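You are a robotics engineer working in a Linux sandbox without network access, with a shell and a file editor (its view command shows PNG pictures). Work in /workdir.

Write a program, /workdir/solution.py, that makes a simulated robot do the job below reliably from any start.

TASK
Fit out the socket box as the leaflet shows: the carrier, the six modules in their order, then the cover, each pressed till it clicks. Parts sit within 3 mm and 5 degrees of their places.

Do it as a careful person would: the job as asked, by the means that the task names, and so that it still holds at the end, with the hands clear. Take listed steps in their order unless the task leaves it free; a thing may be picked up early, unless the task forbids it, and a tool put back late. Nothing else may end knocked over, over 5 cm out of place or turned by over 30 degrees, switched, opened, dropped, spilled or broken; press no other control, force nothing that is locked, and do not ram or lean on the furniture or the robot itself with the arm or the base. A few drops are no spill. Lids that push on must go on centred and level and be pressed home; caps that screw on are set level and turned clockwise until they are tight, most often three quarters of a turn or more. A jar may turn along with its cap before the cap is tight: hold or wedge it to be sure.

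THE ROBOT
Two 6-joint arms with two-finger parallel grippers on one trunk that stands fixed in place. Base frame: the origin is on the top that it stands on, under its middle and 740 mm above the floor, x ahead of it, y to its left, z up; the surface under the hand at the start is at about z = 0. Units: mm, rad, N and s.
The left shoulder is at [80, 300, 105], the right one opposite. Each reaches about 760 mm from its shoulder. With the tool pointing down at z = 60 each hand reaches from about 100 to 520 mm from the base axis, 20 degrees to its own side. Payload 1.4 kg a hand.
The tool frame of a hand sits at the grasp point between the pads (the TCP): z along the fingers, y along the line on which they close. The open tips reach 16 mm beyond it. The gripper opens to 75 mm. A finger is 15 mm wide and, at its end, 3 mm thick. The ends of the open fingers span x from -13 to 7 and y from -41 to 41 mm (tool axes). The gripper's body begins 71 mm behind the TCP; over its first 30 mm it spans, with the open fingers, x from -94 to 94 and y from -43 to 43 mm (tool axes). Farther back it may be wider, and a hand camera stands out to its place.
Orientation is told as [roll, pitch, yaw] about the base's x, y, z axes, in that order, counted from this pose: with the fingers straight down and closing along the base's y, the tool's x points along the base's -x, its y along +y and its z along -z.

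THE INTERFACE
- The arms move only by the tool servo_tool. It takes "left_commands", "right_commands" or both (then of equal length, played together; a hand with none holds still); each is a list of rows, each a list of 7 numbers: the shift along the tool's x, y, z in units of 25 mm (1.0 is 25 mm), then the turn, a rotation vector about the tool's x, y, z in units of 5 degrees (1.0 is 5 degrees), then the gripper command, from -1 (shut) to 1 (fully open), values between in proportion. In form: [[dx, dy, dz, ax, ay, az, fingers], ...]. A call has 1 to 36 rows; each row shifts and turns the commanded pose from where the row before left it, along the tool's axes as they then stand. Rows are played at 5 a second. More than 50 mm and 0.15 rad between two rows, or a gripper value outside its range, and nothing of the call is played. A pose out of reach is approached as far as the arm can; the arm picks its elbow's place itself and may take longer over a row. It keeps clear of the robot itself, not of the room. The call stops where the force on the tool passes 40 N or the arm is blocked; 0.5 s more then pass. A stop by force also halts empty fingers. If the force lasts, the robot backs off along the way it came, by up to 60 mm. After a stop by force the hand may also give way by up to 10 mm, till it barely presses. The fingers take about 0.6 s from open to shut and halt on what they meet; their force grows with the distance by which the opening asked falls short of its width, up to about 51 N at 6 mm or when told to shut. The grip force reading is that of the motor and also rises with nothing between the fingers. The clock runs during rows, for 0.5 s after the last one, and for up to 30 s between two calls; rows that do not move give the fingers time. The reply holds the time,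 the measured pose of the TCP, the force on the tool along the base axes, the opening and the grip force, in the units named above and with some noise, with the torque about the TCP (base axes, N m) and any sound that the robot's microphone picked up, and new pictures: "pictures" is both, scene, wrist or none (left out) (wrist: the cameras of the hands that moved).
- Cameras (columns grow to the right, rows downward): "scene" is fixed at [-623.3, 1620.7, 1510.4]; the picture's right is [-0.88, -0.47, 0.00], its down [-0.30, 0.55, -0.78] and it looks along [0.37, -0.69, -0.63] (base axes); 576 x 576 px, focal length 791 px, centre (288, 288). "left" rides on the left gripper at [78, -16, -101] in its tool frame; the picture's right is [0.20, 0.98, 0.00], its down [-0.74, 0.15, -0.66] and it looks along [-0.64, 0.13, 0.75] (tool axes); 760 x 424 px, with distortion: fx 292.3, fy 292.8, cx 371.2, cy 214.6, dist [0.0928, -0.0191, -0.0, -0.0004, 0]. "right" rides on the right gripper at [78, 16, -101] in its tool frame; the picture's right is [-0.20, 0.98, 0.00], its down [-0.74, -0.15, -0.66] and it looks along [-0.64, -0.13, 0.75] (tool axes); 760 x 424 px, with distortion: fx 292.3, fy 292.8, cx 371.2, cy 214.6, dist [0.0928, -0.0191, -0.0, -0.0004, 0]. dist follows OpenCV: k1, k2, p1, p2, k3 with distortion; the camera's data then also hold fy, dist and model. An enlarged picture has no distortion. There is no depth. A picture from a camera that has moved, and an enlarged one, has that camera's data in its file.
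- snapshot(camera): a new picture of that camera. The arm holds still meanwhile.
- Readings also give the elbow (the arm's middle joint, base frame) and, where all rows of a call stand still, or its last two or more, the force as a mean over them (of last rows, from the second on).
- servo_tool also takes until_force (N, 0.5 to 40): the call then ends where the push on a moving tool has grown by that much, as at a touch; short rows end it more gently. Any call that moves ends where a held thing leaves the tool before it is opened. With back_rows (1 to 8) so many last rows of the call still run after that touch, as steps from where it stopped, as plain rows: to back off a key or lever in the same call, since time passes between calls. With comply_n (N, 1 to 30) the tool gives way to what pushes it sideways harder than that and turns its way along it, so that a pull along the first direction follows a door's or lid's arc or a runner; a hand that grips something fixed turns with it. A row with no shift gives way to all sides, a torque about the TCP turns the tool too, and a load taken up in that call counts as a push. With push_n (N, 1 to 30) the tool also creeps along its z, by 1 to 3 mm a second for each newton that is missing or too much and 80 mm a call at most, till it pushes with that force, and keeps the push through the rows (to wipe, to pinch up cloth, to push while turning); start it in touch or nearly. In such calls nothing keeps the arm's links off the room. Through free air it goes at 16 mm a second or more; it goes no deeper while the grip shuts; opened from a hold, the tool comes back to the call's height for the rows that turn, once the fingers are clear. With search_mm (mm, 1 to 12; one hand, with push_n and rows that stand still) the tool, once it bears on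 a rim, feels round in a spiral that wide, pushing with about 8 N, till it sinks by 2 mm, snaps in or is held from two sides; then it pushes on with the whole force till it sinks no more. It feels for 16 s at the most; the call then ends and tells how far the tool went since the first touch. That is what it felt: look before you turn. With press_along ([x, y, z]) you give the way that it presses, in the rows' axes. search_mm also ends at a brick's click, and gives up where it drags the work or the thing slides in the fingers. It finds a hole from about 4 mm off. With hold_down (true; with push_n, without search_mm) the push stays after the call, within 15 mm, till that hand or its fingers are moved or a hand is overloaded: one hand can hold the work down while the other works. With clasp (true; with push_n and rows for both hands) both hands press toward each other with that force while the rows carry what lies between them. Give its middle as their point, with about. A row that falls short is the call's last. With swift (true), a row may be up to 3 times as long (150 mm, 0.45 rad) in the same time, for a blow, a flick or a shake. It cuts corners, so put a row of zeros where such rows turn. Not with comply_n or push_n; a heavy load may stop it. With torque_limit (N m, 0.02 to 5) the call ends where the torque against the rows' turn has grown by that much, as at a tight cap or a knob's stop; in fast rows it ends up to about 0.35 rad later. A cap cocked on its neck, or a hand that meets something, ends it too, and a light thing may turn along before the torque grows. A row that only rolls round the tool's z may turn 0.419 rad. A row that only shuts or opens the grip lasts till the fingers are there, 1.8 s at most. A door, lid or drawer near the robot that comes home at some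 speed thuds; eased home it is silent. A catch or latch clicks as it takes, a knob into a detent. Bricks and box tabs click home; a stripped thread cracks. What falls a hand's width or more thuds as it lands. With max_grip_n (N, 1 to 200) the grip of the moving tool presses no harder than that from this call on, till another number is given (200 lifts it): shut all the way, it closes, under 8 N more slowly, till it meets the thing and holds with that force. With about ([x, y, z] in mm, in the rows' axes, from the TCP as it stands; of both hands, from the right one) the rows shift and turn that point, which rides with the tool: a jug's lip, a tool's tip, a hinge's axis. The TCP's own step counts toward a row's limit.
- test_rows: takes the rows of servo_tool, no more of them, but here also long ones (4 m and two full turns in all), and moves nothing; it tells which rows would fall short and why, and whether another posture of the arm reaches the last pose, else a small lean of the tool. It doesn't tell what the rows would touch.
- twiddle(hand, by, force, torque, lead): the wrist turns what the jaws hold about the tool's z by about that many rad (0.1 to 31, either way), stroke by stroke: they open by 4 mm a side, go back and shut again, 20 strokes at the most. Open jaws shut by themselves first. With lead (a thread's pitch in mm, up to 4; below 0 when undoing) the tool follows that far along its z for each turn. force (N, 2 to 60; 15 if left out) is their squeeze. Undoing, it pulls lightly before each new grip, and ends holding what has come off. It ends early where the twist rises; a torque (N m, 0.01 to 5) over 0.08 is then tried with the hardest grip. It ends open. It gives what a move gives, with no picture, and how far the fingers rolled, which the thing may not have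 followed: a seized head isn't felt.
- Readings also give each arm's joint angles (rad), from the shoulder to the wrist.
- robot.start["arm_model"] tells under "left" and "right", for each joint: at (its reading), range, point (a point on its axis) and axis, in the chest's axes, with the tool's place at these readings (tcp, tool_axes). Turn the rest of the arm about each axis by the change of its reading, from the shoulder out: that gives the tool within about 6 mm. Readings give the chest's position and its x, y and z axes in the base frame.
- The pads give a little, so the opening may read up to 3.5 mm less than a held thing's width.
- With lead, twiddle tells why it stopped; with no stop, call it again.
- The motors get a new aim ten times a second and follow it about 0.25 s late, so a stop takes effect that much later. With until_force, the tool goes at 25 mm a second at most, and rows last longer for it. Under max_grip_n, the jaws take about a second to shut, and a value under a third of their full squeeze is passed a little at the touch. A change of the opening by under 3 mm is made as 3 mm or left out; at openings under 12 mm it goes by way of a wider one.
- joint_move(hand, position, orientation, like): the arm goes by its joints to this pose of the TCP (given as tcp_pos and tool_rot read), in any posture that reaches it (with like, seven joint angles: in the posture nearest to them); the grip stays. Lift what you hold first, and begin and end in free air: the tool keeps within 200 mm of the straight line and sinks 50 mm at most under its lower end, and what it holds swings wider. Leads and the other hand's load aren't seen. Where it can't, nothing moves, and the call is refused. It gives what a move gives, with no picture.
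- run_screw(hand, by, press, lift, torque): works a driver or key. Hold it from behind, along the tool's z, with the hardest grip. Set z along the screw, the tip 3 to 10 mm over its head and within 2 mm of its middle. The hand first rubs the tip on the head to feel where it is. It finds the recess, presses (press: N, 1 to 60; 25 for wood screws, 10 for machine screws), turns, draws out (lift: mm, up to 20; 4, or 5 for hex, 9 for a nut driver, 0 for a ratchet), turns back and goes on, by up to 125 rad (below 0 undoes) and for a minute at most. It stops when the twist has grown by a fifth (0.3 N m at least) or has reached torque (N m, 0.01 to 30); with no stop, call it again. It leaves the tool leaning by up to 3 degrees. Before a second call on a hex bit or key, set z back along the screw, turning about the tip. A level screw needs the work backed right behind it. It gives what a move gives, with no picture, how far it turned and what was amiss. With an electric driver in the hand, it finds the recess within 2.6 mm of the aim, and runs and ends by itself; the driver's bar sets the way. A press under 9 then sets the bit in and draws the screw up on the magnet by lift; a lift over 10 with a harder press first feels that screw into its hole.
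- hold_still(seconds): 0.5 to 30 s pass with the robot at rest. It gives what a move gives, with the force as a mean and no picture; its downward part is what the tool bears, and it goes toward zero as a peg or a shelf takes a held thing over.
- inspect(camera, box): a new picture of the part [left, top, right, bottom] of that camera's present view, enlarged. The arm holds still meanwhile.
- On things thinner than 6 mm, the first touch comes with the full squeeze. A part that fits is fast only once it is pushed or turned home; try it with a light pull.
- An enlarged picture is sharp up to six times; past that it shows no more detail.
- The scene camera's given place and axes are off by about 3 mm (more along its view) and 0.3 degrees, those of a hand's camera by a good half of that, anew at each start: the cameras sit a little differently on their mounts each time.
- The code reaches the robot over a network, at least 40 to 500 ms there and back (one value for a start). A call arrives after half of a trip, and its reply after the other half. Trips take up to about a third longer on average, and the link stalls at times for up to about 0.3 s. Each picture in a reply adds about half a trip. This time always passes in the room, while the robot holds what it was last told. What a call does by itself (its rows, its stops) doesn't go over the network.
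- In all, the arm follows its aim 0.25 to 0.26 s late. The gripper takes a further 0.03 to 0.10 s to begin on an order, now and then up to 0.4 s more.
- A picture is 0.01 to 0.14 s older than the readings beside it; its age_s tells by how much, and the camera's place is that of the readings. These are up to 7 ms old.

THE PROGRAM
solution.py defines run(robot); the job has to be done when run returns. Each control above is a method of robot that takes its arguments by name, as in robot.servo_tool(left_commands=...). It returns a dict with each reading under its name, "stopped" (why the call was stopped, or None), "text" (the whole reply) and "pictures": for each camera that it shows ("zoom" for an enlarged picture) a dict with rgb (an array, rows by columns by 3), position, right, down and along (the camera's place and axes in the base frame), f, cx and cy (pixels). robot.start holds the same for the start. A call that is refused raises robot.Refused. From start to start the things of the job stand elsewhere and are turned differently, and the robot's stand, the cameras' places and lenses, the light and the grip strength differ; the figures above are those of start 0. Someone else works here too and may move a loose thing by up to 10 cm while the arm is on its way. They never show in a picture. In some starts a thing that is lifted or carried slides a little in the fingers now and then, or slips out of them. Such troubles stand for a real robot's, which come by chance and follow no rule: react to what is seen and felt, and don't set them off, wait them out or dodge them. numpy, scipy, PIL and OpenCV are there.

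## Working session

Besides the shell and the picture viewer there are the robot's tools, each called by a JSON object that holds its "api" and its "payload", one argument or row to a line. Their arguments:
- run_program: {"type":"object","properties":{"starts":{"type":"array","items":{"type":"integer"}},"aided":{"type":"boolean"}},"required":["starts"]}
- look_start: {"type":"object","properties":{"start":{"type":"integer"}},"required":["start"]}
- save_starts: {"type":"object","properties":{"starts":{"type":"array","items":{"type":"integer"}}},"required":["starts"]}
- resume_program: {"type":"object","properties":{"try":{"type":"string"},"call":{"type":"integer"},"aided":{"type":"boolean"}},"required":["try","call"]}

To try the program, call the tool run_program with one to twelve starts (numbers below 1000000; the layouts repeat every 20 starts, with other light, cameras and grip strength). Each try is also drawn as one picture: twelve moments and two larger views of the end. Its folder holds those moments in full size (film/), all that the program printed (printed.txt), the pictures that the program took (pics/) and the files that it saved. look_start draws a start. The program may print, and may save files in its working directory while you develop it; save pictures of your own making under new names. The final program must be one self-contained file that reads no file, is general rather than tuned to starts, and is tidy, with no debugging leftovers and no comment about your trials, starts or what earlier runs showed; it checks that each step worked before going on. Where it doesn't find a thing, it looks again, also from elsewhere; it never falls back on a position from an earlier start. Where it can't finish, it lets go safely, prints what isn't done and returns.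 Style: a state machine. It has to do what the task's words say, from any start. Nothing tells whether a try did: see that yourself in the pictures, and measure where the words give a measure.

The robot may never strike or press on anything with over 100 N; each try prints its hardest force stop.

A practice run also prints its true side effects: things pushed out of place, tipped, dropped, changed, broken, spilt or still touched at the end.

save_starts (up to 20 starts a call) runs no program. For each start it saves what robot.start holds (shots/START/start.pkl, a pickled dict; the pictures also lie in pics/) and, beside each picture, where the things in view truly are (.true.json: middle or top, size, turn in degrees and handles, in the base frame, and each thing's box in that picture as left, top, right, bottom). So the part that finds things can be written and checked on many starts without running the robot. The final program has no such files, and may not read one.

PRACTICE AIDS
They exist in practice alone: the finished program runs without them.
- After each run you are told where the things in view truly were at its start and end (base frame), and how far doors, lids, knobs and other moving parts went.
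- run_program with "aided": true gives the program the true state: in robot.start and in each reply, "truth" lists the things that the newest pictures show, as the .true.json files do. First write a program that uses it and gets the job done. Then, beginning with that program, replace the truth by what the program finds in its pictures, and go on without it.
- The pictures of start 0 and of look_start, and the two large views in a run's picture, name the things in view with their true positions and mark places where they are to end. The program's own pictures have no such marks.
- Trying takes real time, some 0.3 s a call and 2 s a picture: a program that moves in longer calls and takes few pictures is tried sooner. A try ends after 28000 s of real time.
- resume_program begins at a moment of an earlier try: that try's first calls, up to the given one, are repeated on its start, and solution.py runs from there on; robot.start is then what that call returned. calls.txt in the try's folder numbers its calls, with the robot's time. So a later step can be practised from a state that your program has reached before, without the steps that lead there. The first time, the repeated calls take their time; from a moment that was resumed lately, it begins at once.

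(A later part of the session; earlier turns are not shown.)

```bash
cd /workdir; cat src/p8*.py src/p9*.py
```

```text
# ---------------------------------------------------------------- the job

class Job:
    """The state machine. Each state does one step, checks it and returns the next state."""

    ASIDES = [(0, 0), (0, 0), (1.3, 0), (-1.3, 0), (0, 1.5), (0, -1.5), (2.5, 0), (-2.5, 0)]

    def __init__(self, robot):
        self.robot, self.rng = robot, np.random.default_rng(0)
        self.arms = [Arm(robot, 'left'), Arm(robot, 'right')]
        self.room = Room(self.arms)
        self.arm = self.part = self.plan = self.choice = self.place = None
        self.first_views, self.searches, self.taps, self.along = None, 0, 0, 2

    # ------------------------------------------------------------ getting about

    def travel(self, arm, goal):
        """Takes the arm to these joint angles by a clear way, with the other arm out of the way."""
        self.park(self.arms[arm is self.arms[0]])
        self.move(arm, goal)

    def move(self, arm, goal):
        if arm.slack(goal) < -0.01:
            raise Interrupted('a pose is out of reach')
        if not arm.in_step:
            arm.get_in_step()
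        corners = arm.route(arm.q, goal, self.room.obstacles(arm, floor=85 if self.room.box_lost else 45), max(arm.width, arm.opening), arm.load, self.rng)
        if corners is None:
            raise Interrupted('no clear way')
        arm.go(corners)

    def park(self, arm):
        if np.abs(arm.parked - arm.q).max() > 0.15:
            self.move(arm, arm.parked)
            arm.in_step = False

    def sweep(self, arm):
        """Pictures of all that lies within the arm's reach."""
        views = []
        if arm.held is None:
            arm.set_fingers(0)
        for reach, height, lean, headings in ((190, 200, 14, (-55, -15, 25, 60)), (290, 215, 22, (50, 17, -17, -50))):
            for heading in headings:
                self.travel(arm, arm.outlook(heading * DEG, reach, height, lean * DEG))
                views.append(self.without_load(arm.look()))
        return views

    @staticmethod
    def without_load(view):
        arm = view.arm
        if arm.held:
            view.block(arm.held.shape.hulls(arm.tool @ inverse(arm.grasp)), 1.5)
        return view

    def viewpoints(self, arm, shape, placed, count, nearest, farthest):
        """Joint angles from which the camera sees much of a shape, as unlike each other as may be."""
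        rng, n, middle = self.rng, 3000, carry(placed, shape.centre)
        rotations = (turns(0, rng.uniform(-0.6, 0.6, n)) @ turns(1, rng.uniform(-0.6, 0.6, n))
                     @ turns(2, rng.uniform(-np.pi, np.pi, n)) @ DOWN)
        rays = unit(arm.lens.rays(np.c_[rng.uniform(200, 560, n), rng.uniform(70, 170, n)])) @ arm.mount[:3, :3].T
        offsets = rays * rng.uniform(nearest, farthest, (n, 1)) + arm.mount[:3, 3]
        joints = arm.joints_for(pose(rotations, middle - (rotations @ offsets[..., None])[..., 0]))
        joints, chosen = joints[arm.slack(joints) > 0.12], []
        if len(joints):
            cameras = arm.tool_at(joints) @ arm.mount
            sights = cameras[:, :3, 3] - middle
            shown = arm.lens.shows(arm.lens.project(carry(inverse(cameras) @ placed, shape.points[::8]))).mean(1)
            merit = shown - length(sights) / 900 + np.minimum(unit(sights)[:, 2], 0.8)
            merit[arm.clearance(joints, self.room.obstacles(arm, floor=60, planning=True), FULL_OPEN) < 25] = -9
            traits = joints if count > 3 else 2 * unit(sights)
            for _ in range(count):
                novelty = np.min([length(traits - traits[k]) for k in chosen], axis=0) if chosen else 0
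                best = np.argmax(merit + 0.35 * np.minimum(novelty, 1.2))
                if merit[best] > -9:
                    chosen.append(best)
                    merit[best] = -9
        return sorted(joints[chosen], key=lambda q: q[5])

    def look_round(self):
        """Pictures of the box and of the table's back from new places."""
        views, shape = [], self.room.box_shape
        for arm in self.arms:
            for placed, count in (self.room.box, 3), (shift(20, arm.sign * 150), 1), (shift(20, arm.sign * 480), 1):
                for goal in self.viewpoints(arm, shape, placed, count, 250, 400):
                    self.travel(arm, goal)
                    views.append(arm.look())
        return views

    # ------------------------------------------------------------ looking

    def scene_view(self, middle, half):
        wide = View.of(self.robot.start['pictures']['scene'])
        box = frame_round(wide.pixels(middle + CORNERS * half), wide.size)
        return View.of(self.robot.inspect(camera='scene', box=box)['pictures']['zoom'])

    def locate_box(self, views):
        """Finds the box anywhere in the views."""
        shape, best = self.room.assembly(), None
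        for view in best_views(views, shape, shift(270, 50), 9):
            best = best_of([best, find_box(view, shape)])
            if best.edges > 0.6 and best.seen > 0.6:
                break
        if best is None or best.edges < 0.45:
            raise Interrupted('the box is not in sight')
        self.room.box = right_way_round(views, shape, flat_pose(*best.pose[:2, 3], 0, yaw_of(best.pose)))

    def calibrate(self, views):
        """Calibrates the arms on the box, from the views given and from more that are taken for it."""
        room, shape = self.room, self.room.box_shape
        calibration = Calibration(self.arms, room.box)

        def sight(view):
            known = sum(sighting[0] is view.arm for sighting in calibration.sightings) > 1
            room.update_views([view])
            fit = seek_near(view, shape, room.box, 25 if known else 70, (3 if known else 7) * DEG, (30, 30, 15, 0.06, 0.06, 0.1))
            good = fit.edges > 0.6 and fit.seen > 0.4
            self.note('sight', good, fit)
            if good:
                calibration.add(fit)
                calibration.solve()
                room.box = calibration.box
            return good

        for arm in self.arms:
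            for view in best_views([view for view in views if view.arm is arm], shape, room.box, 4):
                sight(view)
        for arm in self.arms:
            failures = 0
            for goal in self.viewpoints(arm, shape, room.box, 8, 200, 420):
                self.travel(arm, goal)
                failures += not sight(arm.look_at(carry(room.box, shape.corners)))
                if failures > 2:
                    raise Interrupted('the box is not where it was')
        room.update_views(views)
        room.box_height = room.box[2, 3]

    def study(self, part, guess):
        """Looks closely at a place from two sides; notes the part's pose if it lies there."""
        shape, views = part.shape, []
        middle = carry(guess, shape.centre)
        for arm in sorted(self.arms, key=lambda arm: length(arm.base - middle)):
            for goal in [] if views or arm.held else self.viewpoints(arm, shape, guess, 2, 190, 400):
                self.travel(arm, goal)
                views.append(arm.look_at(middle + (carry(guess, shape.corners) - middle) * (1.2 if part.frame else 1.7)))
        merit, placed = recognise(views, part, guess) if views else (0, None)
        self.note('study', part, merit, placed, views, guess)
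        found = merit > 0.42 and (not self.room.over_box(part, placed) or part.lifted and merit > 0.5)
        if found:
            part.pose, part.in_doubt = placed, False
        return found

    def note(self, *what):
        pass

    def find_parts(self, views):
        """Finds each loose part that is no longer where it was seen, on the table or else on the box."""
        room = self.room
        for part in room.loose:
            fits = [track(view, part.shape, part.pose, 8, 0, (3, 3, 2, 0.02, 0.02, 0.05))
                    for view in best_views(views, part.shape, part.pose, 3)]
            if max((fit.score for fit in fits), default=0) < 0.45 and not self.study(part, part.pose):
                part.pose = None
        for part in sorted(room.missing, key=lambda part: (not part.frame, part.paint in ('white', 'dark'), part.paint == 'dark')):
            taken = [other.middle for other in room.parts if other.pose is not None and not other.frame and not part.frame]
            guesses = candidates(self.top_maps(views, part), part, taken + part.shunned)
            for guess in islice((guess for guess in guesses if part.lifted or not room.over_box(part, guess)), 6):
                if self.study(part, guess):
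                    break
            part.shunned = []

    def top_maps(self, views, part):
        """Maps to seek a part in: of the table, of what is new on it and, if it may have fallen there, on the box."""
        room = self.room
        yield TopMap(room.masked(views, True), 23)
        heights = (23, 40, RIM + part.entry / 2 + 8 * (part is room.parts[-1]))
        for height in heights[:3 if part.lifted else 1 if self.first_views else 0]:
            yield TopMap(room.masked(views, False), height, self.first_views)

    def watch(self, arm, part, rises=(0,)):
        """Fits a loose part anew from where the hand is; it may lie higher than thought by one of the rises."""
        view = arm.look_at(part.middle + (carry(part.pose, part.shape.corners) - part.middle) * (1.1 if part.frame else 1.5))
        self.room.block_nearer(view, part)
        view.screens = [(self.room.assembly(), self.room.box)]
        fit = max((track(view, part.shape, shift(z=rise) @ part.pose, 12, (3 if part.frame else 10) * DEG, (8, 8, 3, 0.05, 0.05, 0.15))
                   for rise in rises), key=lambda fit: fit.merit)
        self.note('watch', part, fit.merit, fit.pose, [view], part.pose)
        if fit.edges * (0.65 + 0.35 * fit.paint) < 0.5 or fit.seen < 0.15:
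            part.in_doubt = True
            raise Interrupted(f'the {part.name} is not as it was')
        part.pose = fit.pose @ QUARTER_TURN if pins_across([view], part, fit.pose) else fit.pose

    def check_hold(self, arm, doubt=0.0):
        """Checks that the part is still in the fingers, and sees how it sits there.

        Against a cluttered ground, a new fit has to beat the old one by the doubt.
        """
        part = arm.held
        if arm.width < arm.held_width - 6:
            raise Interrupted(f'the {part.name} is not in the fingers')
        view = arm.look_at(carry(arm.tool @ inverse(arm.grasp), part.shape.corners + CORNERS * 8))
        view.blocked, view.screens = view.behind_fingers, [(self.room.assembly(), self.room.box)]
        steady, fit = in_fingers(view, part, arm.tool, arm.grasp)
        self.note('hold', part, fit.merit, fit.pose, [view], steady.pose, steady.merit)
        if fit.edges > 0.4 and fit.merit > steady.merit * (1 + doubt) - 0.02:
            arm.grasp = inverse(fit.pose) @ arm.tool
            if pins_across([view], part, fit.pose):
                arm.grasp = QUARTER_TURN @ arm.grasp
                raise Interrupted(f'the {part.name} is held crosswise')

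    def watch_box(self, arm, along=2.0, covered=None):
        """Fits the box anew from where the hand is; its place along its length is known to within that much."""
        room, shape = self.room, self.room.assembly()
        view = self.without_load(arm.look_at(carry(room.box, shape.corners)))
        if covered:
            view.block(covered.shape.hulls(covered.pose), 2)
        level = flat_pose(*room.box[:2, 3], room.box_height, yaw_of(room.box))
        sigmas, last = (along, 2, 1, 0.002, 0.002, 0.01), shift(z=room.box[2, 3] - room.box_height) @ level
        fit = track(view, shape, level, 8 if along > 1 else 0, 1.5 * DEG, sigmas, level)
        for aside in (0, 2.5, -2.5) if fit.edges < 0.62 else ():
            other = track(view, shape, last @ shift(y=aside), 0, 0, sigmas, level)
            fit = other if other.edges > fit.edges + 0.04 else fit
        self.note('box', self.part or room.parts[0], fit.edges, fit.pose, [view], room.box)
        if fit.edges < 0.4 or fit.seen < 0.08:
            room.box_lost = True
            raise Interrupted('the box is not where it was')
        room.box = fit.pose

    # ------------------------------------------------------------ states

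    def survey(self):
        """Looks over the table, finds the box, calibrates the arms on it and finds the rest."""
        room, views = self.room, []
        for arm in self.arms:
            arm.calibration = np.zeros(len(ARM_SPREADS))
            self.park(arm)
        scene = [self.scene_view((270, 50, 30), (140, 210, 0)), self.scene_view((540, 80, 130), (60, 350, 130))]
        table = np.array(list(product(range(120, 400, 10), range(-450, 450, 10), [0.0])))
        for arm in self.arms:
            own = self.sweep(arm)
            arm.tint = np.median(np.vstack([sample(view.image, view.pixels(table))[
                view.shows(view.pixels(table)) & (length(table - view.camera[:3, 3]) < 450)] for view in own]), axis=0)
            for view in own:
                view.balance(arm.tint)
            views += own
        self.locate_box(views + scene[:1])
        self.calibrate(views)
        room.leaflet = find_leaflet(views + scene[1:], room.leaflet_shape)
        if room.leaflet is None:
            raise Interrupted('the leaflet is not in sight')
        self.find_parts(views)
        room.find_boards(room.masked(views, True))
        self.note('survey', views)
        self.first_views = views
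        return self.choose

    def search(self):
        """Looks for the box and the parts again."""
        room = self.room
        views = [view for arm in self.arms for view in self.sweep(arm)]
        shape = room.assembly()
        fits = [track(view, shape, room.box, 8, 0, (3, 3, 2, 0.003, 0.003, 0.01)) for view in best_views(views, shape, room.box, 3)]
        if room.box_lost or max((fit.edges for fit in fits), default=0) < 0.5:
            self.locate_box(views)
            room.box_lost = False
            for arm in self.arms:
                for goal in self.viewpoints(arm, shape, room.box, 1, 200, 420):
                    self.travel(arm, goal)
                    self.watch_box(arm)
        if not any(arm.held for arm in self.arms):
            self.find_parts(views + (self.look_round() if self.searches else []))
            self.searches = self.searches + 1 if room.missing else 0
            if room.missing:
                raise Interrupted(f'the {room.missing[0].name} is not in sight')
        return self.choose

    def choose(self):
        """Picks the next part, or one that is in its way, and the arm and grasp to take it with."""
        room, part = self.room, self.room.next_part
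        if part is None:
            return None
        if room.box_lost:
            return self.search
        for arm in self.arms:
            if arm.held:
                self.arm, self.part, self.plan = arm, arm.held, Plan(room, arm.held)
                return self.carry
        if any(other.in_doubt for other in room.loose):
            return self.recheck
        if part.pose is None or room.missing and self.searches < 2:
            return self.search
        plan = self.way_to(part)
        costs = plan.choices()
        if costs.min() == np.inf:
            part.in_doubt = True
            raise Interrupted(f'the {part.name} is out of reach')
        side, self.choice = np.unravel_index(costs.argmin(), costs.shape)
        self.arm, self.part, self.plan = self.arms[side], plan.part, plan
        self.note('choice', costs.min())
        return self.pick

    def way_to(self, part):
        """The plan for a part, or for a neighbour that had better be moved out of its way first."""
        plan = Plan(self.room, part)
        cost = plan.choices().min()
        near = sorted(self.room.loose, key=lambda other: length(other.middle - part.middle))[1:4]
        for group in [[other] for other in near] + [near]:
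            if cost > 20 + plan.choices(group).min():
                clearing = min((Plan(self.room, other) for other in group), key=lambda other: other.choices().min())
                if clearing.choices().min() < min(cost, 60):
                    return clearing
        return plan

    def recheck(self):
        """Takes a closer look at the parts that did not show as expected; one that keeps doing so is sought elsewhere."""
        for part in self.room.loose:
            if part.in_doubt:
                part.doubts += 1
                if part.doubts % 4 == 0:
                    part.shunned = [part.middle]
                if part.shunned or not self.study(part, part.pose):
                    part.pose = None
        return self.choose

    def pick(self):
        """Comes over the part, looks, goes down, grips and lifts."""
        arm, part, grasps = self.arm, self.part, self.plan.grasps
        width = grasps.widths[self.choice]
        part.failed_grasps.append(part.pose @ grasps.poses[self.choice])
        self.travel(arm, arm.joints_for(hover_over(part.pose @ grasps.poses[self.choice])))
        arm.set_fingers(min(width + FINGER_ROOM, FULL_OPEN))
        self.watch(arm, part)
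        goal, costs = part.pose @ grasps.poses[self.choice], self.plan.choices()
        if not self.close_by(arm, hover_over(goal), 20) or not costs[self.arms.index(arm), self.choice] < costs.min() + 8:
            return self.choose
        arm.line(hover_over(goal, 30))
        arm.line(hover_over(goal, 18))
        self.watch(arm, part)
        goal = part.pose @ grasps.poses[self.choice]
        if not self.close_by(arm, hover_over(goal, 18), 8):
            arm.line(hover_over(arm.tool, 27))
            return self.choose
        arm.line(hover_over(goal, 13))
        arm.settle(hover_over(goal, 13), PAD, 25, 1.2)
        arm.line(goal, 6)
        arm.settle(goal, PAD, 25, 1.2)
        miss = carry(goal, PAD) - carry(arm.tool, PAD)
        self.note('down', miss)
        if length(miss) > 4:
            raise Interrupted(f'the fingers did not get round the {part.name}')
        arm.set_fingers(0)
        self.note('grip', arm.width, width)
        if not width - 5 < arm.width < width + 2.5:
            part.in_doubt = True
            raise Interrupted(f'the fingers did not close on the {part.name}')
        part.lifted, part.doubts = True, 0
        arm.held, arm.held_width, arm.grasp = part, arm.width, inverse(part.pose) @ arm.tool
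        arm.line(hover_over(arm.tool))
        self.check_hold(arm)
        part.failed_grasps.clear()
        return self.carry

    @staticmethod
    def close_by(arm, goal, reach):
        way = step_between(arm.tool, goal)
        return length(way[:3]) < reach and length(way[3:]) < reach * DEG

    def carry(self):
        """Decides between taking the part to its seat and setting it down for a better grasp."""
        arm, part = self.arm, self.part
        twins = np.array([arm.grasp, HALF_TURN @ arm.grasp])
        costs = self.plan.seat_costs(arm, twins, np.full(2, arm.width))
        upright = arm.grasp[2, 2] < -np.cos(38 * DEG) and abs(arm.grasp[1, 1]) > 0.9
        seating = costs.min() if upright and part is self.room.next_part else np.inf
        if seating > self.plan.setting_down:
            cost, self.place = self.plan.best_place(arm)
            self.note('carry', seating, cost)
            if cost < seating:
                return self.set_down
        if seating == np.inf:
            raise Interrupted(f'there is no place for the {part.name}')
        arm.grasp = twins[costs.argmin()]
        return self.approach

    def set_down(self):
        """Sets the part down, lets go and sees how it stands."""
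        arm, part = self.arm, self.part
        self.travel(arm, arm.joints_for(hover_over(self.place @ arm.grasp)))
        self.check_hold(arm)
        goal = self.place @ arm.grasp
        arm.line(hover_over(goal, 8))
        arm.line(hover_over(goal, -1), 4)
        arm.relax()
        part.pose, part.moves = arm.tool @ inverse(arm.grasp), part.moves + 1
        self.let_go(arm, HOVER)
        self.watch(arm, part)
        return self.choose

    def let_go(self, arm, rise):
        arm.held = None
        arm.set_fingers(min(arm.held_width + FINGER_ROOM + 2, FULL_OPEN))
        arm.line(hover_over(arm.tool, rise))

    def over_seat(self, height, along=0.0):
        """The tool's pose with the part that high over its seat; once it has jammed, a little to a new side each time."""
        part = self.part
        x, y = self.ASIDES[part.jams % len(self.ASIDES)]
        return self.room.box @ shift(x + along + part.berth, y, height) @ part.seat @ self.arm.grasp

    def side_stops(self):
        """Joint angles on either side of the box from which the part shows against the plainest ground, the better first."""
        arm, part, room, stops = self.arm, self.part, self.room, []
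        obstacles, clutter = room.obstacles(arm, planning=True), Obstacles(room.standing_blocks(), -1000)
        corners = carry(inverse(arm.grasp), part.shape.corners)
        behind = np.linspace(corners, 2 * corners - arm.mount[:3, 3], 6).reshape(-1, 3)
        for side in (1, -1):
            offsets = np.array(list(product((0, -50, 50), side * np.array([70, 90, 115]), (15, 45))))
            tools = pose(position=offsets @ room.box[:3, :3].T) @ self.over_seat(part.entry)
            joints = arm.joints_for(tools)
            fine = np.nonzero(arm.slack(joints) > 0.03)[0]
            fine = fine[arm.clearance(joints[fine], obstacles, arm.width, arm.load) > 15]
            if len(fine):
                plain = np.minimum(clutter.gaps(carry(tools[fine], behind)), 10).mean(1)
                merits = 20 * plain * (not part.frame) - length(offsets[fine])
                stops.append((merits.max(), joints[fine[merits.argmax()]]))
        return [joints for _, joints in sorted(stops, key=lambda stop: -stop[0])]

    def approach(self):
        """From beside the box, sees where its ends are and how the part sits in the fingers."""
        arm, part = self.arm, self.part
        stops = self.side_stops()[:2 if part.frame else 1]
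        for k, goal in enumerate(stops):
            self.travel(arm, goal)
            self.watch_box(arm, 0.4 if k else 2)
        self.check_hold(arm)
        self.along = 0.2 if part.frame and stops else 2
        return self.steer

    def steer(self):
        """Brings the part just over its place, till a look shows it lined up."""
        arm, part = self.arm, self.part
        self.travel(arm, arm.joints_for(self.over_seat(part.entry)))
        for k, height in enumerate([part.entry - 3] + [part.mouth + 2.5] * 7):
            self.watch_box(arm, self.along)
            if part.frame and k < 3:
                self.check_hold(arm, 0.1)
            foot = part.shape.corners[::2]
            miss = carry(inverse(self.over_seat(height) @ inverse(arm.grasp)) @ arm.tool @ inverse(arm.grasp), foot) - foot
            self.note('over', np.abs(miss).max(0))
            if k > 1 and np.abs(miss[:, :2]).max() < 0.6 + 0.05 * k and abs(miss[:, 2].mean()) < 2.5:
                break
            goal = self.over_seat(height)
            if length(step_between(arm.tool, goal)[:3]) > 2.5:
                arm.line(goal, 6)
            arm.settle(goal, carry(inverse(arm.grasp), np.zeros(3)), part.shape.half[0], 0.7 if k else 1.5)
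        return self.lower

    def lower(self):
        """Lowers the part into its place, easing it off its neighbour's cap; if it stays too high, lifts it again."""
        arm, part = self.arm, self.part
        arm.clicked, self.taps = False, 0
        arm.line(self.over_seat(0), 4)
        self.note('lowered', arm.clicked)
        for along in 2.0, 4.0:
            if not arm.clicked and part.snug < self.height_over_seat() < part.mouth - 6:
                arm.push(8, PAD, arm.joints_for(self.over_seat(0, along)))
                self.note('pushed', 'eased', along, arm.clicked)
        if not arm.clicked and self.height_over_seat() > part.snug + min(part.jams, 4):
            self.withdraw()
        return self.press

    def withdraw(self):
        self.part.jams += 1
        self.arm.line(hover_over(self.arm.tool, self.part.entry - self.height_over_seat()), 6)
        raise Interrupted(f'the {self.part.name} did not go in')

    def height_over_seat(self):
        return step_between(self.room.box @ self.part.seat, self.arm.tool @ inverse(self.arm.grasp))[2]

    def bear_down(self, tool):
        """Presses ever harder from that pose of the tool, till the part clicks."""
        arm = self.arm
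        try:
            for force in (8, 14, 20, 26, 32):
                if not arm.clicked:
                    arm.push(force, PAD, arm.joints_for(tool))
                    self.note('pushed', force, arm.clicked)
            arm.relax()
        except Interrupted as reason:
            if not arm.clicked:
                print(f'The press ended early: {reason}.')

    def press(self):
        """Presses the part home through the grip, and lets go."""
        self.bear_down(self.over_seat(0))
        self.note('lowered', self.arm.clicked)
        if not self.arm.clicked and self.height_over_seat() > 5:
            self.withdraw()
        self.part.pose, self.part.fitted = self.room.box @ self.part.seat, self.arm.clicked
        self.let_go(self.arm, 35)
        return self.verify

    def verify(self):
        """A part that has clicked is fitted. Any other is looked at, and pressed again or taken up anew."""
        arm, part = self.arm, self.part
        part.fitted = arm.clicked
        if not part.fitted:
            self.watch_box(arm, covered=part)
            self.watch(arm, part, range(0, int(part.mouth), 4))
            miss = step_between(self.room.box @ part.seat, part.pose)
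            self.note('verify', miss)
            if length(miss[:2]) < 3.5 and miss[2] < 10 and length(miss[3:]) < 5 * DEG and self.taps < 2:
                return self.tap
        arm.line(hover_over(arm.tool, 20))
        return self.choose

    def tap(self):
        """Presses on the part with the fingertips: in a socket's bowl, on the carrier's middle rib, else on the rims."""
        arm, part = self.arm, self.part
        self.taps += 1
        top, opening = ((BOWL_FLOOR, 0) if part.socket else (CAP_TOP, 34) if not part.frame else
                        (CARRIER_TOP, 20) if part.paint == 'dark' else (COVER_TOP, 50))
        rotation = self.over_seat(0)[:3, :3]
        goal = pose(rotation, carry(self.room.box @ part.seat, top * EZ) - rotation @ (1, 0, TIP))
        above = 16 if part.socket else 7
        arm.line(hover_over(goal, above + 8))
        arm.set_fingers(opening)
        arm.line(hover_over(goal, above), 6)
        arm.settle(hover_over(goal, above), PAD, 25, 1.0)
        arm.line(goal, 4)
        self.bear_down(goal)
        part.pose, part.fitted = self.room.box @ part.seat, arm.clicked
        arm.line(hover_over(goal, above + 15))
        arm.set_fingers(min(arm.held_width + FINGER_ROOM, FULL_OPEN))
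        return self.verify

    def recover(self):
        """Frees the hands after a setback."""
        for arm in self.arms:
            if arm.held and arm.width < arm.held_width - 6:
                arm.held.pose, arm.held = None, None
            if arm.held is None and arm.opening == 0 and arm.width > 5:
                arm.set_fingers(min(arm.width + FINGER_ROOM, FULL_OPEN))
            if arm.tool[2, 3] < 115:
                with suppress(Interrupted):
                    arm.line(hover_over(arm.tool, min(45, 125 - arm.tool[2, 3])))
        return self.choose if self.first_views else self.survey

    def finish(self):
        """Sets down what is still held, takes the hands away and tells what is left to do."""
        for arm in self.arms:
            for step in (self.put_away, self.park):
                try:
                    step(arm)
                except Interrupted as reason:
                    print(f'The {arm.side} arm could not clear away: {reason}.')
        left = [part.name for part in self.room.parts if not part.fitted]
        print('Not fitted: ' + ', '.join(left) + '.' if left else 'All parts are fitted.')

    def put_away(self, arm):
        if arm.held:
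            self.arm, self.part = arm, arm.held
            self.place = Plan(self.room, arm.held).best_place(arm)[1]
            if self.place is None:
                raise Interrupted(f'there is no place for the {arm.held.name}')
            self.set_down()


MOST_STEPS, MOST_SETBACKS, MOST_SEARCHES = 300, 25, 5


def run(robot):
    job, setbacks = Job(robot), 0
    state = job.survey
    for _ in range(MOST_STEPS):
        try:
            state = state()
        except (Interrupted, np.linalg.LinAlgError) as reason:
            print(f'Setback in {state.__name__}: {reason}.')
            setbacks += 1
            state = job.recover
        if state is None or setbacks > MOST_SETBACKS or job.searches >= MOST_SEARCHES:
            break
    job.finish()
```

```bash
cd /workdir; cat src/p5*.py; cat dev/lib.py; cat dev/hooks.py; cat dev/x3.py; cat dev/x4.py; cat final.sh build.sh
```

```text
# ---------------------------------------------------------------- driving an arm

class Interrupted(Exception):
    """A step did not go as planned; the message says how."""


class Arm(Chain):
    """Moves one arm by its joints, making up for their friction, and takes its pictures."""

    FRICTION = np.array([0.006, 0.014, 0.016, 0.013, 0.012, 0.010])
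    STIFFNESS = np.array([80.0, 80, 80, 40, 10, 10])

    def __init__(self, robot, side):
        super().__init__(side)
        self.robot = robot
        self.lens = View.of(robot.start['pictures'][side])
        self.given_mount = flat_pose(0, 0, 0, -self.sign * 11.72 * DEG) @ CAMERA
        self.bias = (self.lens.camera @ inverse(self.given_mount))[:3, 3] - robot.start[side + '_tcp_pos']
        self.read(robot.start)
        self.home = self.aim = self.q
        self.in_step = False
        self.lens.block([carry(self.forward(self.q), hull) for hull in (*finger_hulls(0), body_hull())], 3)
        self.tint = self.lens.wood
        self.opening = FULL_OPEN
        self.lag = np.array([self.FRICTION, -self.FRICTION]) + (0, 0, -0.003, 0, 0, 0)
        self.held = self.held_width = self.grasp = None
        self.clicked = False

    def call(self, control, **arguments):
        """Calls a control of the robot, and listens for the click of a part."""
        reply = getattr(self.robot, control)(**arguments)
        self.clicked = self.clicked or any(sound in reply['text'] for sound in ('snap', 'click'))
        return reply

    def read(self, reply):
        """Takes in the readings; the bias makes them agree with the places given for the camera."""
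        rotation = Rotation.from_euler('xyz', reply[self.side + '_tool_rot']).as_matrix() @ DOWN
        self.q = self.backward(pose(rotation, reply[self.side + '_tcp_pos'] + self.bias), True)
        self.width = reply[self.side + '_gripper_width']
        self.reply = reply

    @property
    def tool(self):
        return self.tool_at(self.q)

    @property
    def mount(self):
        return nudged(np.eye(4), self.calibration[9:15]) @ self.given_mount

    @property
    def load(self):
        """Balls round what the hand holds, in tool axes."""
        if self.held is None:
            return None
        balls = self.held.balls()
        return np.c_[carry(inverse(self.grasp), balls[:, :3]), balls[:, 3]]

    def outlook(self, heading, reach, height, lean):
        """Joint angles for a hand that leans outward; the heading counts toward the other arm."""
        return self.joints_for(flat_pose(*self.base, -self.sign * heading) @ pose(turns(1, -lean) @ DOWN, (reach, 0, height)))

    @property
    def parked(self):
        return self.outlook(-65 * DEG, 190, 190, 14 * DEG)

    # ------------------------------------------------------------ motion

    def get_in_step(self):
        """Tells the arm afresh where to be, so that the commanded pose is known. Needs free air."""
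        aim = np.clip(self.q + self.lag.mean(0), JOINT_LOW + 0.02, JOINT_HIGH - 0.02)
        goal = self.forward(aim)
        try:
            self.read(self.call('joint_move', hand=self.side, like=list(self.reply[self.side + '_joint angles']),
                                position=(goal[:3, 3] - self.bias).tolist(),
                                orientation=Rotation.from_matrix(goal[:3, :3] @ DOWN).as_euler('xyz').tolist()))
        except self.robot.Refused:
            return
        self.aim, self.in_step = aim, not self.reply['stopped']

    def strides(self, path):
        """How long the steps of a path are, with turns counted like the shifts that a row allows."""
        steps = step_between(self.forward(path[:-1]), self.forward(path[1:]))
        return np.maximum.reduce([length(steps[:, :3]), length(steps[:, 3:]) * 330, np.abs(np.diff(path, axis=0)).max(1) * 250])

    def play(self, aims):
        """Commands these joint angles, one a row; rows that lead close by the robot itself are tested first."""
        aims = np.vstack([self.aim, np.clip(aims, JOINT_LOW - 0.02, JOINT_HIGH + 0.02)])
        pieces = [1 if stride < 48 else int(stride / 25) + 1 for stride in self.strides(aims)]
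        aims = np.vstack([np.linspace(a, b, n + 1)[1:] for a, b, n in zip(aims, aims[1:], pieces)])
        for batch in np.split(aims, range(36, len(aims), 36)):
            poses = self.forward(np.vstack([self.aim, batch]))
            rows = step_between(poses[:-1], poses[1:]) / np.repeat([25, 5 * DEG], 3)
            rows = {self.side + '_commands': np.c_[rows, np.full(len(rows), 2 * self.opening / FULL_OPEN - 1)].tolist()}
            try:
                if len(batch) > 3 and self.clearance(batch, Obstacles(TRUNK, -1000), FULL_OPEN).min() < 30:
                    self.heed_shortfall(self.call('test_rows', **rows), batch)
                self.read(self.call('servo_tool', **rows))
                if self.reply['stopped']:
                    raise Interrupted(self.reply['stopped'])
                self.heed_shortfall(self.reply, batch)
            except (Interrupted, self.robot.Refused) as reason:
                self.aim, self.in_step = self.q, False
                raise Interrupted(str(reason)) from None
            self.aim = batch[-1]

    def heed_shortfall(self, reply, aims):
        """Bars the posture that a reply says the arm can't take."""
        short = re.search(r'\(row (\d+):', reply['text'])
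        if short:
            self.barred = np.vstack([self.barred, aims[int(short[1]) - 1]])
            raise Interrupted('the arm is in its own way')

    def lead(self, way):
        """How far the command must lie ahead of the joints to move them that way."""
        return self.lag.mean(0) + np.clip(way / (0.6 * self.FRICTION), -1, 1) * (self.lag[0] - self.lag[1]) / 2

    def follow(self, corners, stride):
        """Goes through these joint angles, easing in and out."""
        corners = [self.q, *corners]
        path = np.vstack([self.q] + [self.between(a, b, 6)[1:] for a, b in zip(corners, corners[1:])])
        run = np.r_[0, np.cumsum(self.strides(path) + 1e-9)]
        count = int(run[-1] / stride) + 4
        speeds = np.minimum(np.minimum(np.arange(1, count + 1), np.arange(count, 0, -1)) / 3, 1)
        path = np.array([np.interp(np.cumsum(speeds) / speeds.sum() * run[-1], run, joint) for joint in path.T]).T
        aims = path + self.lead(np.diff(np.vstack([self.q, path]), axis=0) / speeds[:, None] * min(speeds.sum(), 6))
        self.play(np.vstack([aims, aims[-1]]))

    def go(self, corners):
        """Goes through these joint angles in free air, and learns from where the joints come to rest."""
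        way = corners[-1] - [self.q, *corners][-2]
        self.follow(corners, 34)
        if np.abs(self.q - corners[-1]).max() > 0.04:
            self.play([self.aim] * 2)
        if np.abs(self.q - corners[-1]).max() > 0.08:
            self.aim, self.in_step = self.q, False
            raise Interrupted('the arm fell short')
        for joint in np.nonzero(np.abs(way) > 3 * self.FRICTION)[0]:
            side = int(way[joint] < 0)
            self.lag[side, joint] += 0.25 * (self.aim[joint] - self.q[joint] - self.lag[side, joint])

    def line(self, goal, stride=10.0):
        """Moves the tool straight to a pose, or as far toward it as it reaches."""
        start = self.tool
        way = step_between(start, goal)
        count = int(length(way[:3]) / 8 + length(way[3:]) / 0.1) + 1
        corners = self.joints_for(np.array([nudged(start, way * k / count) for k in range(1, count + 1)]))
        corners = corners[np.cumprod(self.slack(corners) > min(self.slack(self.q), 0) - 0.015) > 0]
        if len(corners):
            self.follow(corners, stride)

    def settle(self, goal, point, reach, tolerance):
        """Edges the joints on till a point of the tool, and what lies within reach of it, is where it should be."""
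        weights, least = np.array([1, 1, 0.5, 0.5 * reach, 0.5 * reach, reach]), np.inf
        self.in_step = False
        for _ in range(12):
            tool = self.tool
            miss = weights * np.r_[carry(goal, point) - carry(tool, point), turn_of(goal[:3, :3] @ tool[:3, :3].T)]
            least = min(least, length(miss))
            if length(miss) < tolerance or length(miss) > least + 5:
                return
            jacobian = weights[:, None] * self.jacobian(self.q, point)
            way = np.linalg.solve(jacobian.T @ jacobian + 15 ** 2 * np.eye(6), jacobian.T @ miss)
            way[np.abs(way) * length(jacobian.T) < 0.3 * tolerance] = 0
            taut = self.q + self.lag.mean(0) + 0.55 * np.sign(way) * self.FRICTION
            start = np.where(way > 0, np.maximum(self.aim, taut), np.where(way < 0, np.minimum(self.aim, taut), self.aim))
            aim = start + np.sign(way) * np.clip(0.8 * np.abs(way), 0.0015, 0.02)
            aim = np.clip(aim, self.q + self.lag[1] - 0.025, self.q + self.lag[0] + 0.025)
            self.play([start, aim])

    def push(self, force, point, rest):
        """Bears down with about that force at a point of the tool, from these joint angles."""
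        torques = self.jacobian(rest, point)[2] * -force / 1000
        aim = rest + self.lead(torques / self.STIFFNESS / 3) + torques / self.STIFFNESS
        self.play(np.linspace(self.aim, aim, 4)[1:])

    def relax(self):
        """Takes the strain off the joints."""
        self.play(np.linspace(self.aim, self.q + self.lag.mean(0), 4)[1:])

    def set_fingers(self, opening):
        if opening != self.opening:
            self.opening = float(np.clip(opening, 0, FULL_OPEN))
            self.play([self.aim] * 2)

    # ------------------------------------------------------------ pictures

    def view_of(self, picture):
        view = View.of(picture)
        tool = view.camera @ inverse(self.given_mount)
        self.bias += 0.08 * np.clip((tool - self.forward(self.q))[:3, 3], -1, 1)
        self.q = self.backward(tool, True)
        view.arm, view.joints, view.camera = self, self.q, self.tool @ self.mount
        view.block([carry(self.tool, body_hull())], 2)
        view.behind_fingers = view.blocked.copy()
        view.block([carry(self.tool, hull) for hull in finger_hulls(self.width)], 2.5)
        view.balance(self.tint)
        return view

    def look(self):
        """A picture of all that the hand's camera sees."""
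        return self.view_of(self.call('snapshot', camera=self.side)['pictures'][self.side])

    def look_at(self, points):
        """An enlarged picture that takes in these points as far as it can."""
        box = frame_round(self.lens.project(carry(inverse(self.tool @ self.mount), points)), self.lens.size)
        return self.view_of(self.call('inspect', camera=self.side, box=box)['pictures']['zoom'])


def frame_round(pixels, size):
    """A box of the picture's own proportions, inside it, round the pixels that it shows."""
    low, high = np.clip(pixels.min(0), 0, size), np.clip(pixels.max(0), 0, size)
    half = size / 2 * np.clip(((high - low) / size).max(), 1 / 6, 1)
    middle = np.clip((low + high) / 2, half, size - half)
    return [int(v) for v in np.r_[middle - half, middle + half].round()]


import os,glob,json,pickle,time,sys
os.environ['OMP_NUM_THREADS']=os.environ['OPENBLAS_NUM_THREADS']='1'
for _f in sorted(glob.glob('/workdir/src/p*.py')): exec(compile(open(_f).read(),_f,'exec'))
cv2.setNumThreads(1)
np.set_printoptions(precision=2,suppress=True,linewidth=190)
def tilt_of(T):return np.arccos(np.clip(T[2,2],-1,1))
LAY=[0,1,2,6,7,9,11,12,13,19]
def truth(s):
    T={}
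    for c in('scene','left','right'):
        for t in json.load(open(f'/workdir/shots/{s%20}/pics/000_{c}.true.json'))['things']:
            n=t['name'];T[n.split()[-1] if n in('socket box','socket strip leaflet') else n.split()[1]+'board' if 'board' in n else n.split()[0]]=t
    return T
def szooms(s): return dict(zip(['box','carrier','cover','board','leaflet'],sorted(glob.glob(f'/workdir/runs/008_start{s}/pics/*zoom.png'))))
def loadpic(f):
    p=json.load(open(f[:-4]+'.json'));p['rgb']=cv2.imread(f)[:,:,::-1].copy();return p
def loadpng(f): return View.of(loadpic(f))
def bgr(v,sc=1): return cv2.resize(np.clip(v.image[:,:,::-1],0,255).astype(np.uint8),None,fx=sc,fy=sc,interpolation=cv2.INTER_CUBIC if sc>=1 else cv2.INTER_AREA)
def draw(v,m,T,sc=1,im=None,col=(0,255,0)):
    if im is None: im=bgr(v,sc)
    X=inverse(v.camera)@T
    ok=~m.hides(m.points,inverse(X)[:3,3])
    for p,d in zip(m.points[ok],m.tangents[ok]):
        P=carry(X,np.array([p-d*.7,p+d*.7]))
        if P[0,2]<20:continue
        a,b=(v.project(P)+.5)*sc-.5
        if abs(a).max()<5000: cv2.line(im,tuple((a*16).astype(int)),tuple((b*16).astype(int)),col,1,cv2.LINE_AA,4)
    return im
def label(im,t,y=14): cv2.putText(im,t,(3,y),0,0.45,(0,0,0),3);cv2.putText(im,t,(3,y),0,0.45,(0,255,255),1);return im
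def grid(ims,cols):
    h=max(i.shape[0] for i in ims);w=max(i.shape[1] for i in ims);m=np.zeros((-(-len(ims)//cols)*h,cols*w,3),np.uint8)
    for k,i in enumerate(ims):m[k//cols*h:k//cols*h+i.shape[0],k%cols*w:k%cols*w+i.shape[1]]=i
    return m
def loadlog(run):
    L=[e for e in pickle.load(open(f'/workdir/runs/{run}/log.pkl','rb')) if 'pic' in e]
    for e in L:e['pic']['rgb']=cv2.imdecode(e['pic']['rgb'],1)
    return L
def bundle(make,D,obs,reaches,prior=(30,30,30,.2,.2,.2),quiet=False):
    """obs: [view,pose]; fits the dims in D"""
    D=dict(D);free=list(D);n=len(free)
    for reach in reaches:
        m=make(**D);dP=[]
        cnt=None
        ends=lambda m:np.array(m.lines)
        E0=ends(m);sp=None
        # per-point line index and fraction
        li=[];fr=[];k=0
        for j,(a,b) in enumerate(m.lines):
            c=1
            t=(m.points[k]-a)@(b-a)/((b-a)@(b-a));c=int(round(.5/t))
            li+=[j]*c;fr+=[(i+.5)/c for i in range(c)];k+=c
        li=np.array(li);fr=np.array(fr)[:,None]
        for k in free:
            dE=(ends(make(**{**D,k:D[k]+.001}))-E0)/.001;dP.append(dE[li,0]*(1-fr)+dE[li,1]*fr)
        dP=np.array(dP);A=np.eye(n)*.3;b=np.zeros(n);sc=[]
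        for o in obs:
            f=Fit(o[0],m,o[1],prior,[reach,reach],False);o[1]=f.pose;sc.append(f.edges)
            r,Jp=f.misses();Jd=(dP[:,f.index]*Jp[:,:3]).sum(2).T
            s=max(reach/o[0].grain(f.pose[:3,3]),.9);w=np.sqrt(f.strength/(1+(r/(.7*s))**2))/s
            Jp=np.vstack([Jp*w[:,None],np.diag(1/np.array(prior))]);Jd=np.vstack([Jd*w[:,None],np.zeros((6,n))]);r=np.r_[r*w,np.zeros(6)]
            Q,_=np.linalg.qr(Jp);Jd-=Q@(Q.T@Jd);r=r-Q@(Q.T@r);A+=Jd.T@Jd;b+=Jd.T@r
        for k,x in zip(free,-np.linalg.solve(A,b)):D[k]+=x
    sd=np.sqrt(np.diag(np.linalg.inv(A)))
    print(' '.join(f'{k}={D[k]:.2f}({e:.2f})' for k,e in zip(free,sd)),'scores',np.percentile(sc,[0,10,50,90]))
    return D
def read_pose(r,side): return pose(Rotation.from_euler('xyz',r[side+'_tool_rot']).as_matrix()@DOWN,r[side+'_tcp_pos'])
def mount(side,s=0):
    st=pickle.load(open(f'/workdir/shots/{s%20}/start.pkl','rb'));return inverse(read_pose(st,side))@View.of(st['pictures'][side]).camera
MOUNT={s:mount(s) for s in('left','right')}
def handview(p,side,w):
    v=View.of(p);T=v.camera@inverse(MOUNT[side]);v.block([carry(T,h) for h in finger_hulls(w)+[body_hull()]],2.5);v.side=side;v.q=Chain(side).backward(T);return v
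def sweepviews(run,n=16):
    fs=sorted(glob.glob(f'/workdir/runs/{run}/pics/*left.png')+glob.glob(f'/workdir/runs/{run}/pics/*right.png'))
    return [handview(loadpic(f),'left' if 'left' in f else 'right',0) for f in fs if '/000_' not in f][:n]
def unpack(d):
    v=View.__new__(View);v.screens=[];v.__dict__.update(d);v.image=cv2.imdecode(d['image'],1).astype(np.float32)
    for k in('blocked','behind_fingers'):
        if d.get(k) is not None:setattr(v,k,cv2.imdecode(d[k],0))
    return v
def runlog(run,tags=None):
    L=[e for e in pickle.load(open(f'/workdir/runs/{run}/log.pkl','rb')) if tags is None or e['tag'] in tags]
    for e in L:e['views']=[unpack(v) for v in e.get('views',[])]
    return L
PARTS={p.name:p for p in parts_in_order()}
K6=np.array([1,1,1,57.3,57.3,57.3])
def assembly(fitted):
    r=Room([None,None])
    for p,f in zip(r.parts,fitted):p.fitted=f
    return r.assembly()
def shown(e,k=0,sc=1,raw=False):
    v=e['views'][k];m=assembly(e['fitted']) if e['tag']=='box' else PARTS[e['part']].shape
    im=bgr(v,sc)
    if not raw:
        b=cv2.resize(v.blocked,im.shape[1::-1])>0;im[b]=im[b]*.7+np.array([0,0,40])
        if e['P'] is not None:draw(v,m,e['P'],sc,im)
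    return label(im,f"{e['n']} {e['tag']} {e['part']} {e['m']:.2f}")
sys.modules['sol']=sys.modules['__main__']
def ck(run,n):
    job=pickle.load(open(f'/workdir/runs/{run}/ck{n}.pkl','rb'))[0]
    for p in job.room.parts:
        for k,v in dict(in_doubt=False,failed_grasps=[],moves=0).items():p.__dict__.setdefault(k,v)
    for a in job.arms:a.__dict__.setdefault('barred',np.zeros((0,6)))
    return job
def alllog(runs,tags,f=lambda e:True):
    out=[]
    for r in runs:
        for d in sorted(glob.glob(f'/workdir/runs/{r}*')):
            if not os.path.exists(d+'/log.pkl'):continue
            for e in pickle.load(open(d+'/log.pkl','rb')):
                if e['tag'] in tags and f(e):e['run']=d.split('/')[-1];e['packed']=e.pop('views',[]);out.append(e)
    return out
def opened(e):e=dict(e);e['views']=[unpack(v) for v in e['packed']];return e
import pickle as _pk,time as _tm,re as _re,copy as _cp
np.set_printoptions(precision=1,suppress=True,linewidth=190)
cv2.setNumThreads(1)
K6=np.array([1,1,1,57.3,57.3,57.3]);LOG=[];_T0=_tm.process_time();TR={};NC=[0];PL=[]
def tilt_of(T):return np.arccos(np.clip(T[2,2],-1,1))
def say(*a):print(f'[{NC[0]} {_tm.process_time()-_T0:.0f}]',*a,file=_LF,flush=True)
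_LF=open('log.txt','w')
def tname(n):return n.split()[-1] if n in('socket box','socket strip leaflet') else n.split()[1]+'board' if 'board' in n else n.split()[0]
def ttruth(r):return {tname(t['name']):t for t in r.get('truth') or []}
def keep(**k):LOG.append(k)
class Spy:
    def __init__(s,r):s.r=r;s.start=r.start;s.Refused=r.Refused;TR.update(ttruth(r.start))
    def __getattr__(s,n):
        if n[0]=='_':raise AttributeError(n)
        def call(**k):
            try:o=getattr(s.r,n)(**k)
            except s.Refused as e:say('REFUSED',n,e);raise
            NC[0]+=1;TR.update(ttruth(o))
            extra=[l for l in o['text'].split('\n') if not _re.match(r'(stops so far|time|left_|right_|chest|(left|right) joints allow)',l)]
            if 'leant' in o['text']:print(NC[0],'LEANT',' | '.join(extra)[:100])
            if n in('servo_tool','joint_move') and (extra or o['stopped']) or n=='test_rows' and 'short' in o['text']:say('TEXT',o['stopped'],' | '.join(extra)[:300])
            return o
        return call
def packview(v):
    d=dict(v.__dict__);d['screens']=[];d['arm']=v.arm and v.arm.side;d['image']=cv2.imencode('.jpg',np.clip(v.image,0,255).round().astype(np.uint8),[1,97,cv2.IMWRITE_JPEG_SAMPLING_FACTOR,cv2.IMWRITE_JPEG_SAMPLING_FACTOR_444])[1]
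    for k in('blocked','behind_fingers'):
        if d.get(k) is not None:d[k]=cv2.imencode('.png',d[k])[1]
    return d
def vs(part,P):
    t=TR.get(part.name.split()[0])
    return f"{carry(P,part.shape.centre)-t['centre']} tilt {tilt_of(P)/DEG:.0f}/{t['tilt']} yaw {(yaw_of(P)/DEG-t['yaw']+90)%180-90:.0f}" if t and P is not None else ''
def report(job):
    room=job.room
    for n,P,c in[('box',room.box,np.array([0,0,29.])),('leaflet',room.leaflet,np.array([0,0,133.]))]+[('moduleboard' if s.half[0]<120 else 'coverboard',P,s.centre) for P,s in room.boards]:
        t=TR.get(n)
        if t:say(n,carry(P,c)-t['centre'],f'yaw {(yaw_of(P)/DEG-t["yaw"]+180)%360-180:.1f}')
    say('missing',[p.name for p in room.parts if p.pose is None])
    for a in job.arms:say(a.side,a.calibration[:6]/DEG,a.calibration[9:15]*K6,a.calibration[15:]*K6)
def _note(job,tag,*w):
    arm=job.arm;room=job.room
    off=lambda:step_between(room.box@job.part.seat,arm.tool@inverse(arm.grasp))*K6
    if tag in('study','watch','hold','box'):
        part,m,P,views,guess=w[:5]
        keep(tag=tag,n=NC[0],part=part.name,m=m,P=P,guess=guess,views=[packview(v) for v in views],tool=arm and arm.tool,fitted=[p.fitted for p in room.parts],box=room.box,truth=dict(TR),width=arm and arm.width)
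        if P is None:return say(tag,part.name,'no view')
        d=step_between(guess,P,part.shape.centre if tag!='box' else part.seat[:3,3]+26*EZ)*K6
        say(tag,part.name.split()[0],f'{m:.2f}',*[f'{x:.2f}' for x in w[5:]],d if tag!='study' else '',vs(part,P) if tag in('study','watch') else f'inhand {carry(inverse(arm.tool)@P,part.shape.centre)} {(inverse(arm.tool)@P)[1,:3]*57.3}' if tag=='hold' else '')
    elif tag=='sight':
        if not w[0]:say('BADSIGHT',w[1].view.arm.side,f'{w[1].edges:.2f} {w[1].seen:.2f}');keep(tag='box',n=NC[0],part='carrier',m=w[1].edges,P=w[1].pose,guess=room.box,views=[packview(w[1].view)],fitted=[0]*8,truth=dict(TR))
    elif tag=='survey':keep(tag=tag,views=[packview(v) for v in w[0]],truth=dict(TR),parts=[p.pose for p in room.parts],box=room.box,leaflet=room.leaflet,cal=[a.calibration for a in job.arms]);report(job)
    elif tag=='choice':g=job.plan.grasps.poses[job.choice];say('CHOICE',job.part.name,arm.side,f'cost {w[0]:.1f} lean {np.arccos(-g[2,2])/DEG:.0f} tool tilt {np.arccos(-(job.part.pose@g)[2,2])/DEG:.0f} seat',job.plan.seating[job.arms.index(arm),job.choice])
    elif tag in('over','lowered','pushed'):say(tag,*w,off() if arm.held else '','F',arm.reply[arm.side+'_wrist_force'],'w',arm.width)
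    elif tag=='verify':say(tag,w[0]*K6,*w[1:])
    else:say(tag,*w)
Job.note=_note
_fp=Job.find_parts
def _find_parts(job,views):
    if job.first_views:keep(tag='search',n=NC[0],views=[packview(v) for v in views],truth=dict(TR),parts=[p.pose for p in job.room.parts],fitted=[p.fitted for p in job.room.parts],box=job.room.box)
    _fp(job,views)
Job.find_parts=_find_parts
def dump():_pk.dump(LOG,open('log.pkl','wb'))
def checkpoint(job,name):
    r=job.robot;job.robot=None;fv=job.first_views;job.first_views=1
    for a in job.arms:a.robot=None;a.reply={k:v for k,v in a.reply.items() if k!='pictures'};a.lens.image=None
    _pk.dump((job,name,NC[0],TR,r.start['pictures']['scene']),open(f'ck{NC[0]}.pkl','wb'));job.robot=r;job.first_views=fv
    for a in job.arms:a.robot=r
def restore(robot,path):
    job,name,NC[0],tr,scene=_pk.load(open(path,'rb'));TR.update(tr);job.robot=robot
    robot.start=dict(robot.start,pictures={'scene':scene})
    for a in job.arms:a.robot=robot
    return job,getattr(job,name)
def tr(job,part=None):
    job.robot.snapshot(camera=job.arm.side);t=TR[(part or job.part).name.split()[0]];b=TR['box']
    d=turns(2,-b['yaw']*DEG)@(np.array(t['centre'])-b['centre']);say('  TRUE',d[:2],t['foot_top_z'],'tilt',t['tilt'],'yaw',(t['yaw']-b['yaw']+90)%180-90,'box',b['centre'],b['yaw'])
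def judge(job):
    for cam in('scene',):job.robot.snapshot(camera=cam)
    if 'box' not in TR:return
    b=TR['box'];out=[]
    for p in job.room.parts:
        t=TR[p.name.split()[0]];d=turns(2,-b['yaw']*DEG)@(np.array(t['centre'])-b['centre'])-p.seat[:3,3]
        dz=t['foot_top_z'][0]-(52 if p.name=='carrier' else 58 if p.frame else 42);yaw=(t['yaw']-b['yaw']+90)%180-90
        if length(d[:2])>2.2 or abs(dz)>1.1 or abs(yaw)>2 or t['tilt']>2:out.append(f'{p.name} {d[:2]} {dz} yaw {yaw} tilt {t["tilt"]}')
    print('JUDGE',out or 'ok',''.join(str(int(p.fitted)) for p in job.room.parts),'states',CNT)
CNT={}
def loop(job,state,stop,n=80,fails=4):
    try:
        for k in range(n):
            say('==',state.__name__,job.part.name if job.part and state.__name__ in('verify','press') else '')
            if state.__name__ in('survey','search','set_down','approach','tap','pick'):CNT[state.__name__]=CNT.get(state.__name__,0)+1
            if job.first_views:checkpoint(job,state.__name__)
            try:state=state()
            except Interrupted as e:
                say('INTERRUPTED',e);print(NC[0],state.__name__,str(e)[:90]);fails-=1;state=job.recover if fails>0 else None
            if state is None or stop(job,state) or job.searches>=MOST_SEARCHES:break
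    finally:dump()
import sys as _sy,types as _ty
_m=_sy.modules['sol']=_ty.ModuleType('sol')
for _k,_v in list(globals().items()):
    if isinstance(_v,type) and _v.__module__=='<run_path>':_v.__module__='sol';setattr(_m,_k,_v)
def run(robot):
    job=Job(Spy(robot));loop(job,job.survey,lambda job,state:False,200,10);job.finish();judge(job)
def run(robot):
    spy=Spy(robot);job=Job(spy);rng=np.random.default_rng(int(abs(robot.start['left_tcp_pos'][0])*1000));cur=['']
    todo={p.name:rng.choice(['set_down','approach','approach','steer','none']) for p in job.room.parts}
    for n in('carrier','cover'):
        if rng.random()<.4:todo[n]='none'
    base=spy.__getattr__('servo_tool')
    def servo_tool(**k):
        key=[x for x in k if x.endswith('_commands')][0];arm=job.arms[key[0]=='r'];rows=k[key]
        if arm.held and todo[arm.held.name]==cur[0] and len(rows)>6:
            todo[arm.held.name]='none';n=rng.integers(2,min(len(rows),28)+1)
            o=base(**{key:rows[:n]+[[0]*6+[1]]*3+[[0]*6+[-1]]*4});o['stopped']='DEV DROP '+arm.held.name+f" from {np.round(o[arm.side+'_tcp_pos'])}"
            robot.snapshot(camera='scene');NC[0]+=1
            return o
        return base(**k)
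    spy.servo_tool=servo_tool
    def stop(job,state):cur[0]=state.__name__
    loop(job,job.survey,stop,300,22);job.finish();judge(job)
#!/bin/bash
cd /workdir; cat src/p*.py | python3 -c "
import sys,re
s=sys.stdin.read()
s=s.replace('    def note(self, *what):\n        pass\n\n','')
sys.stdout.write(re.sub(r'(?m)^ *self\.note\(.*\n','',s))" > solution.py; python3 -m py_compile solution.py
#!/bin/bash
cd /workdir; (cat dev/guard.py src/p*.py; for f in "$@"; do cat dev/$f; done) > solution.py; python3 -m py_compile solution.py
```

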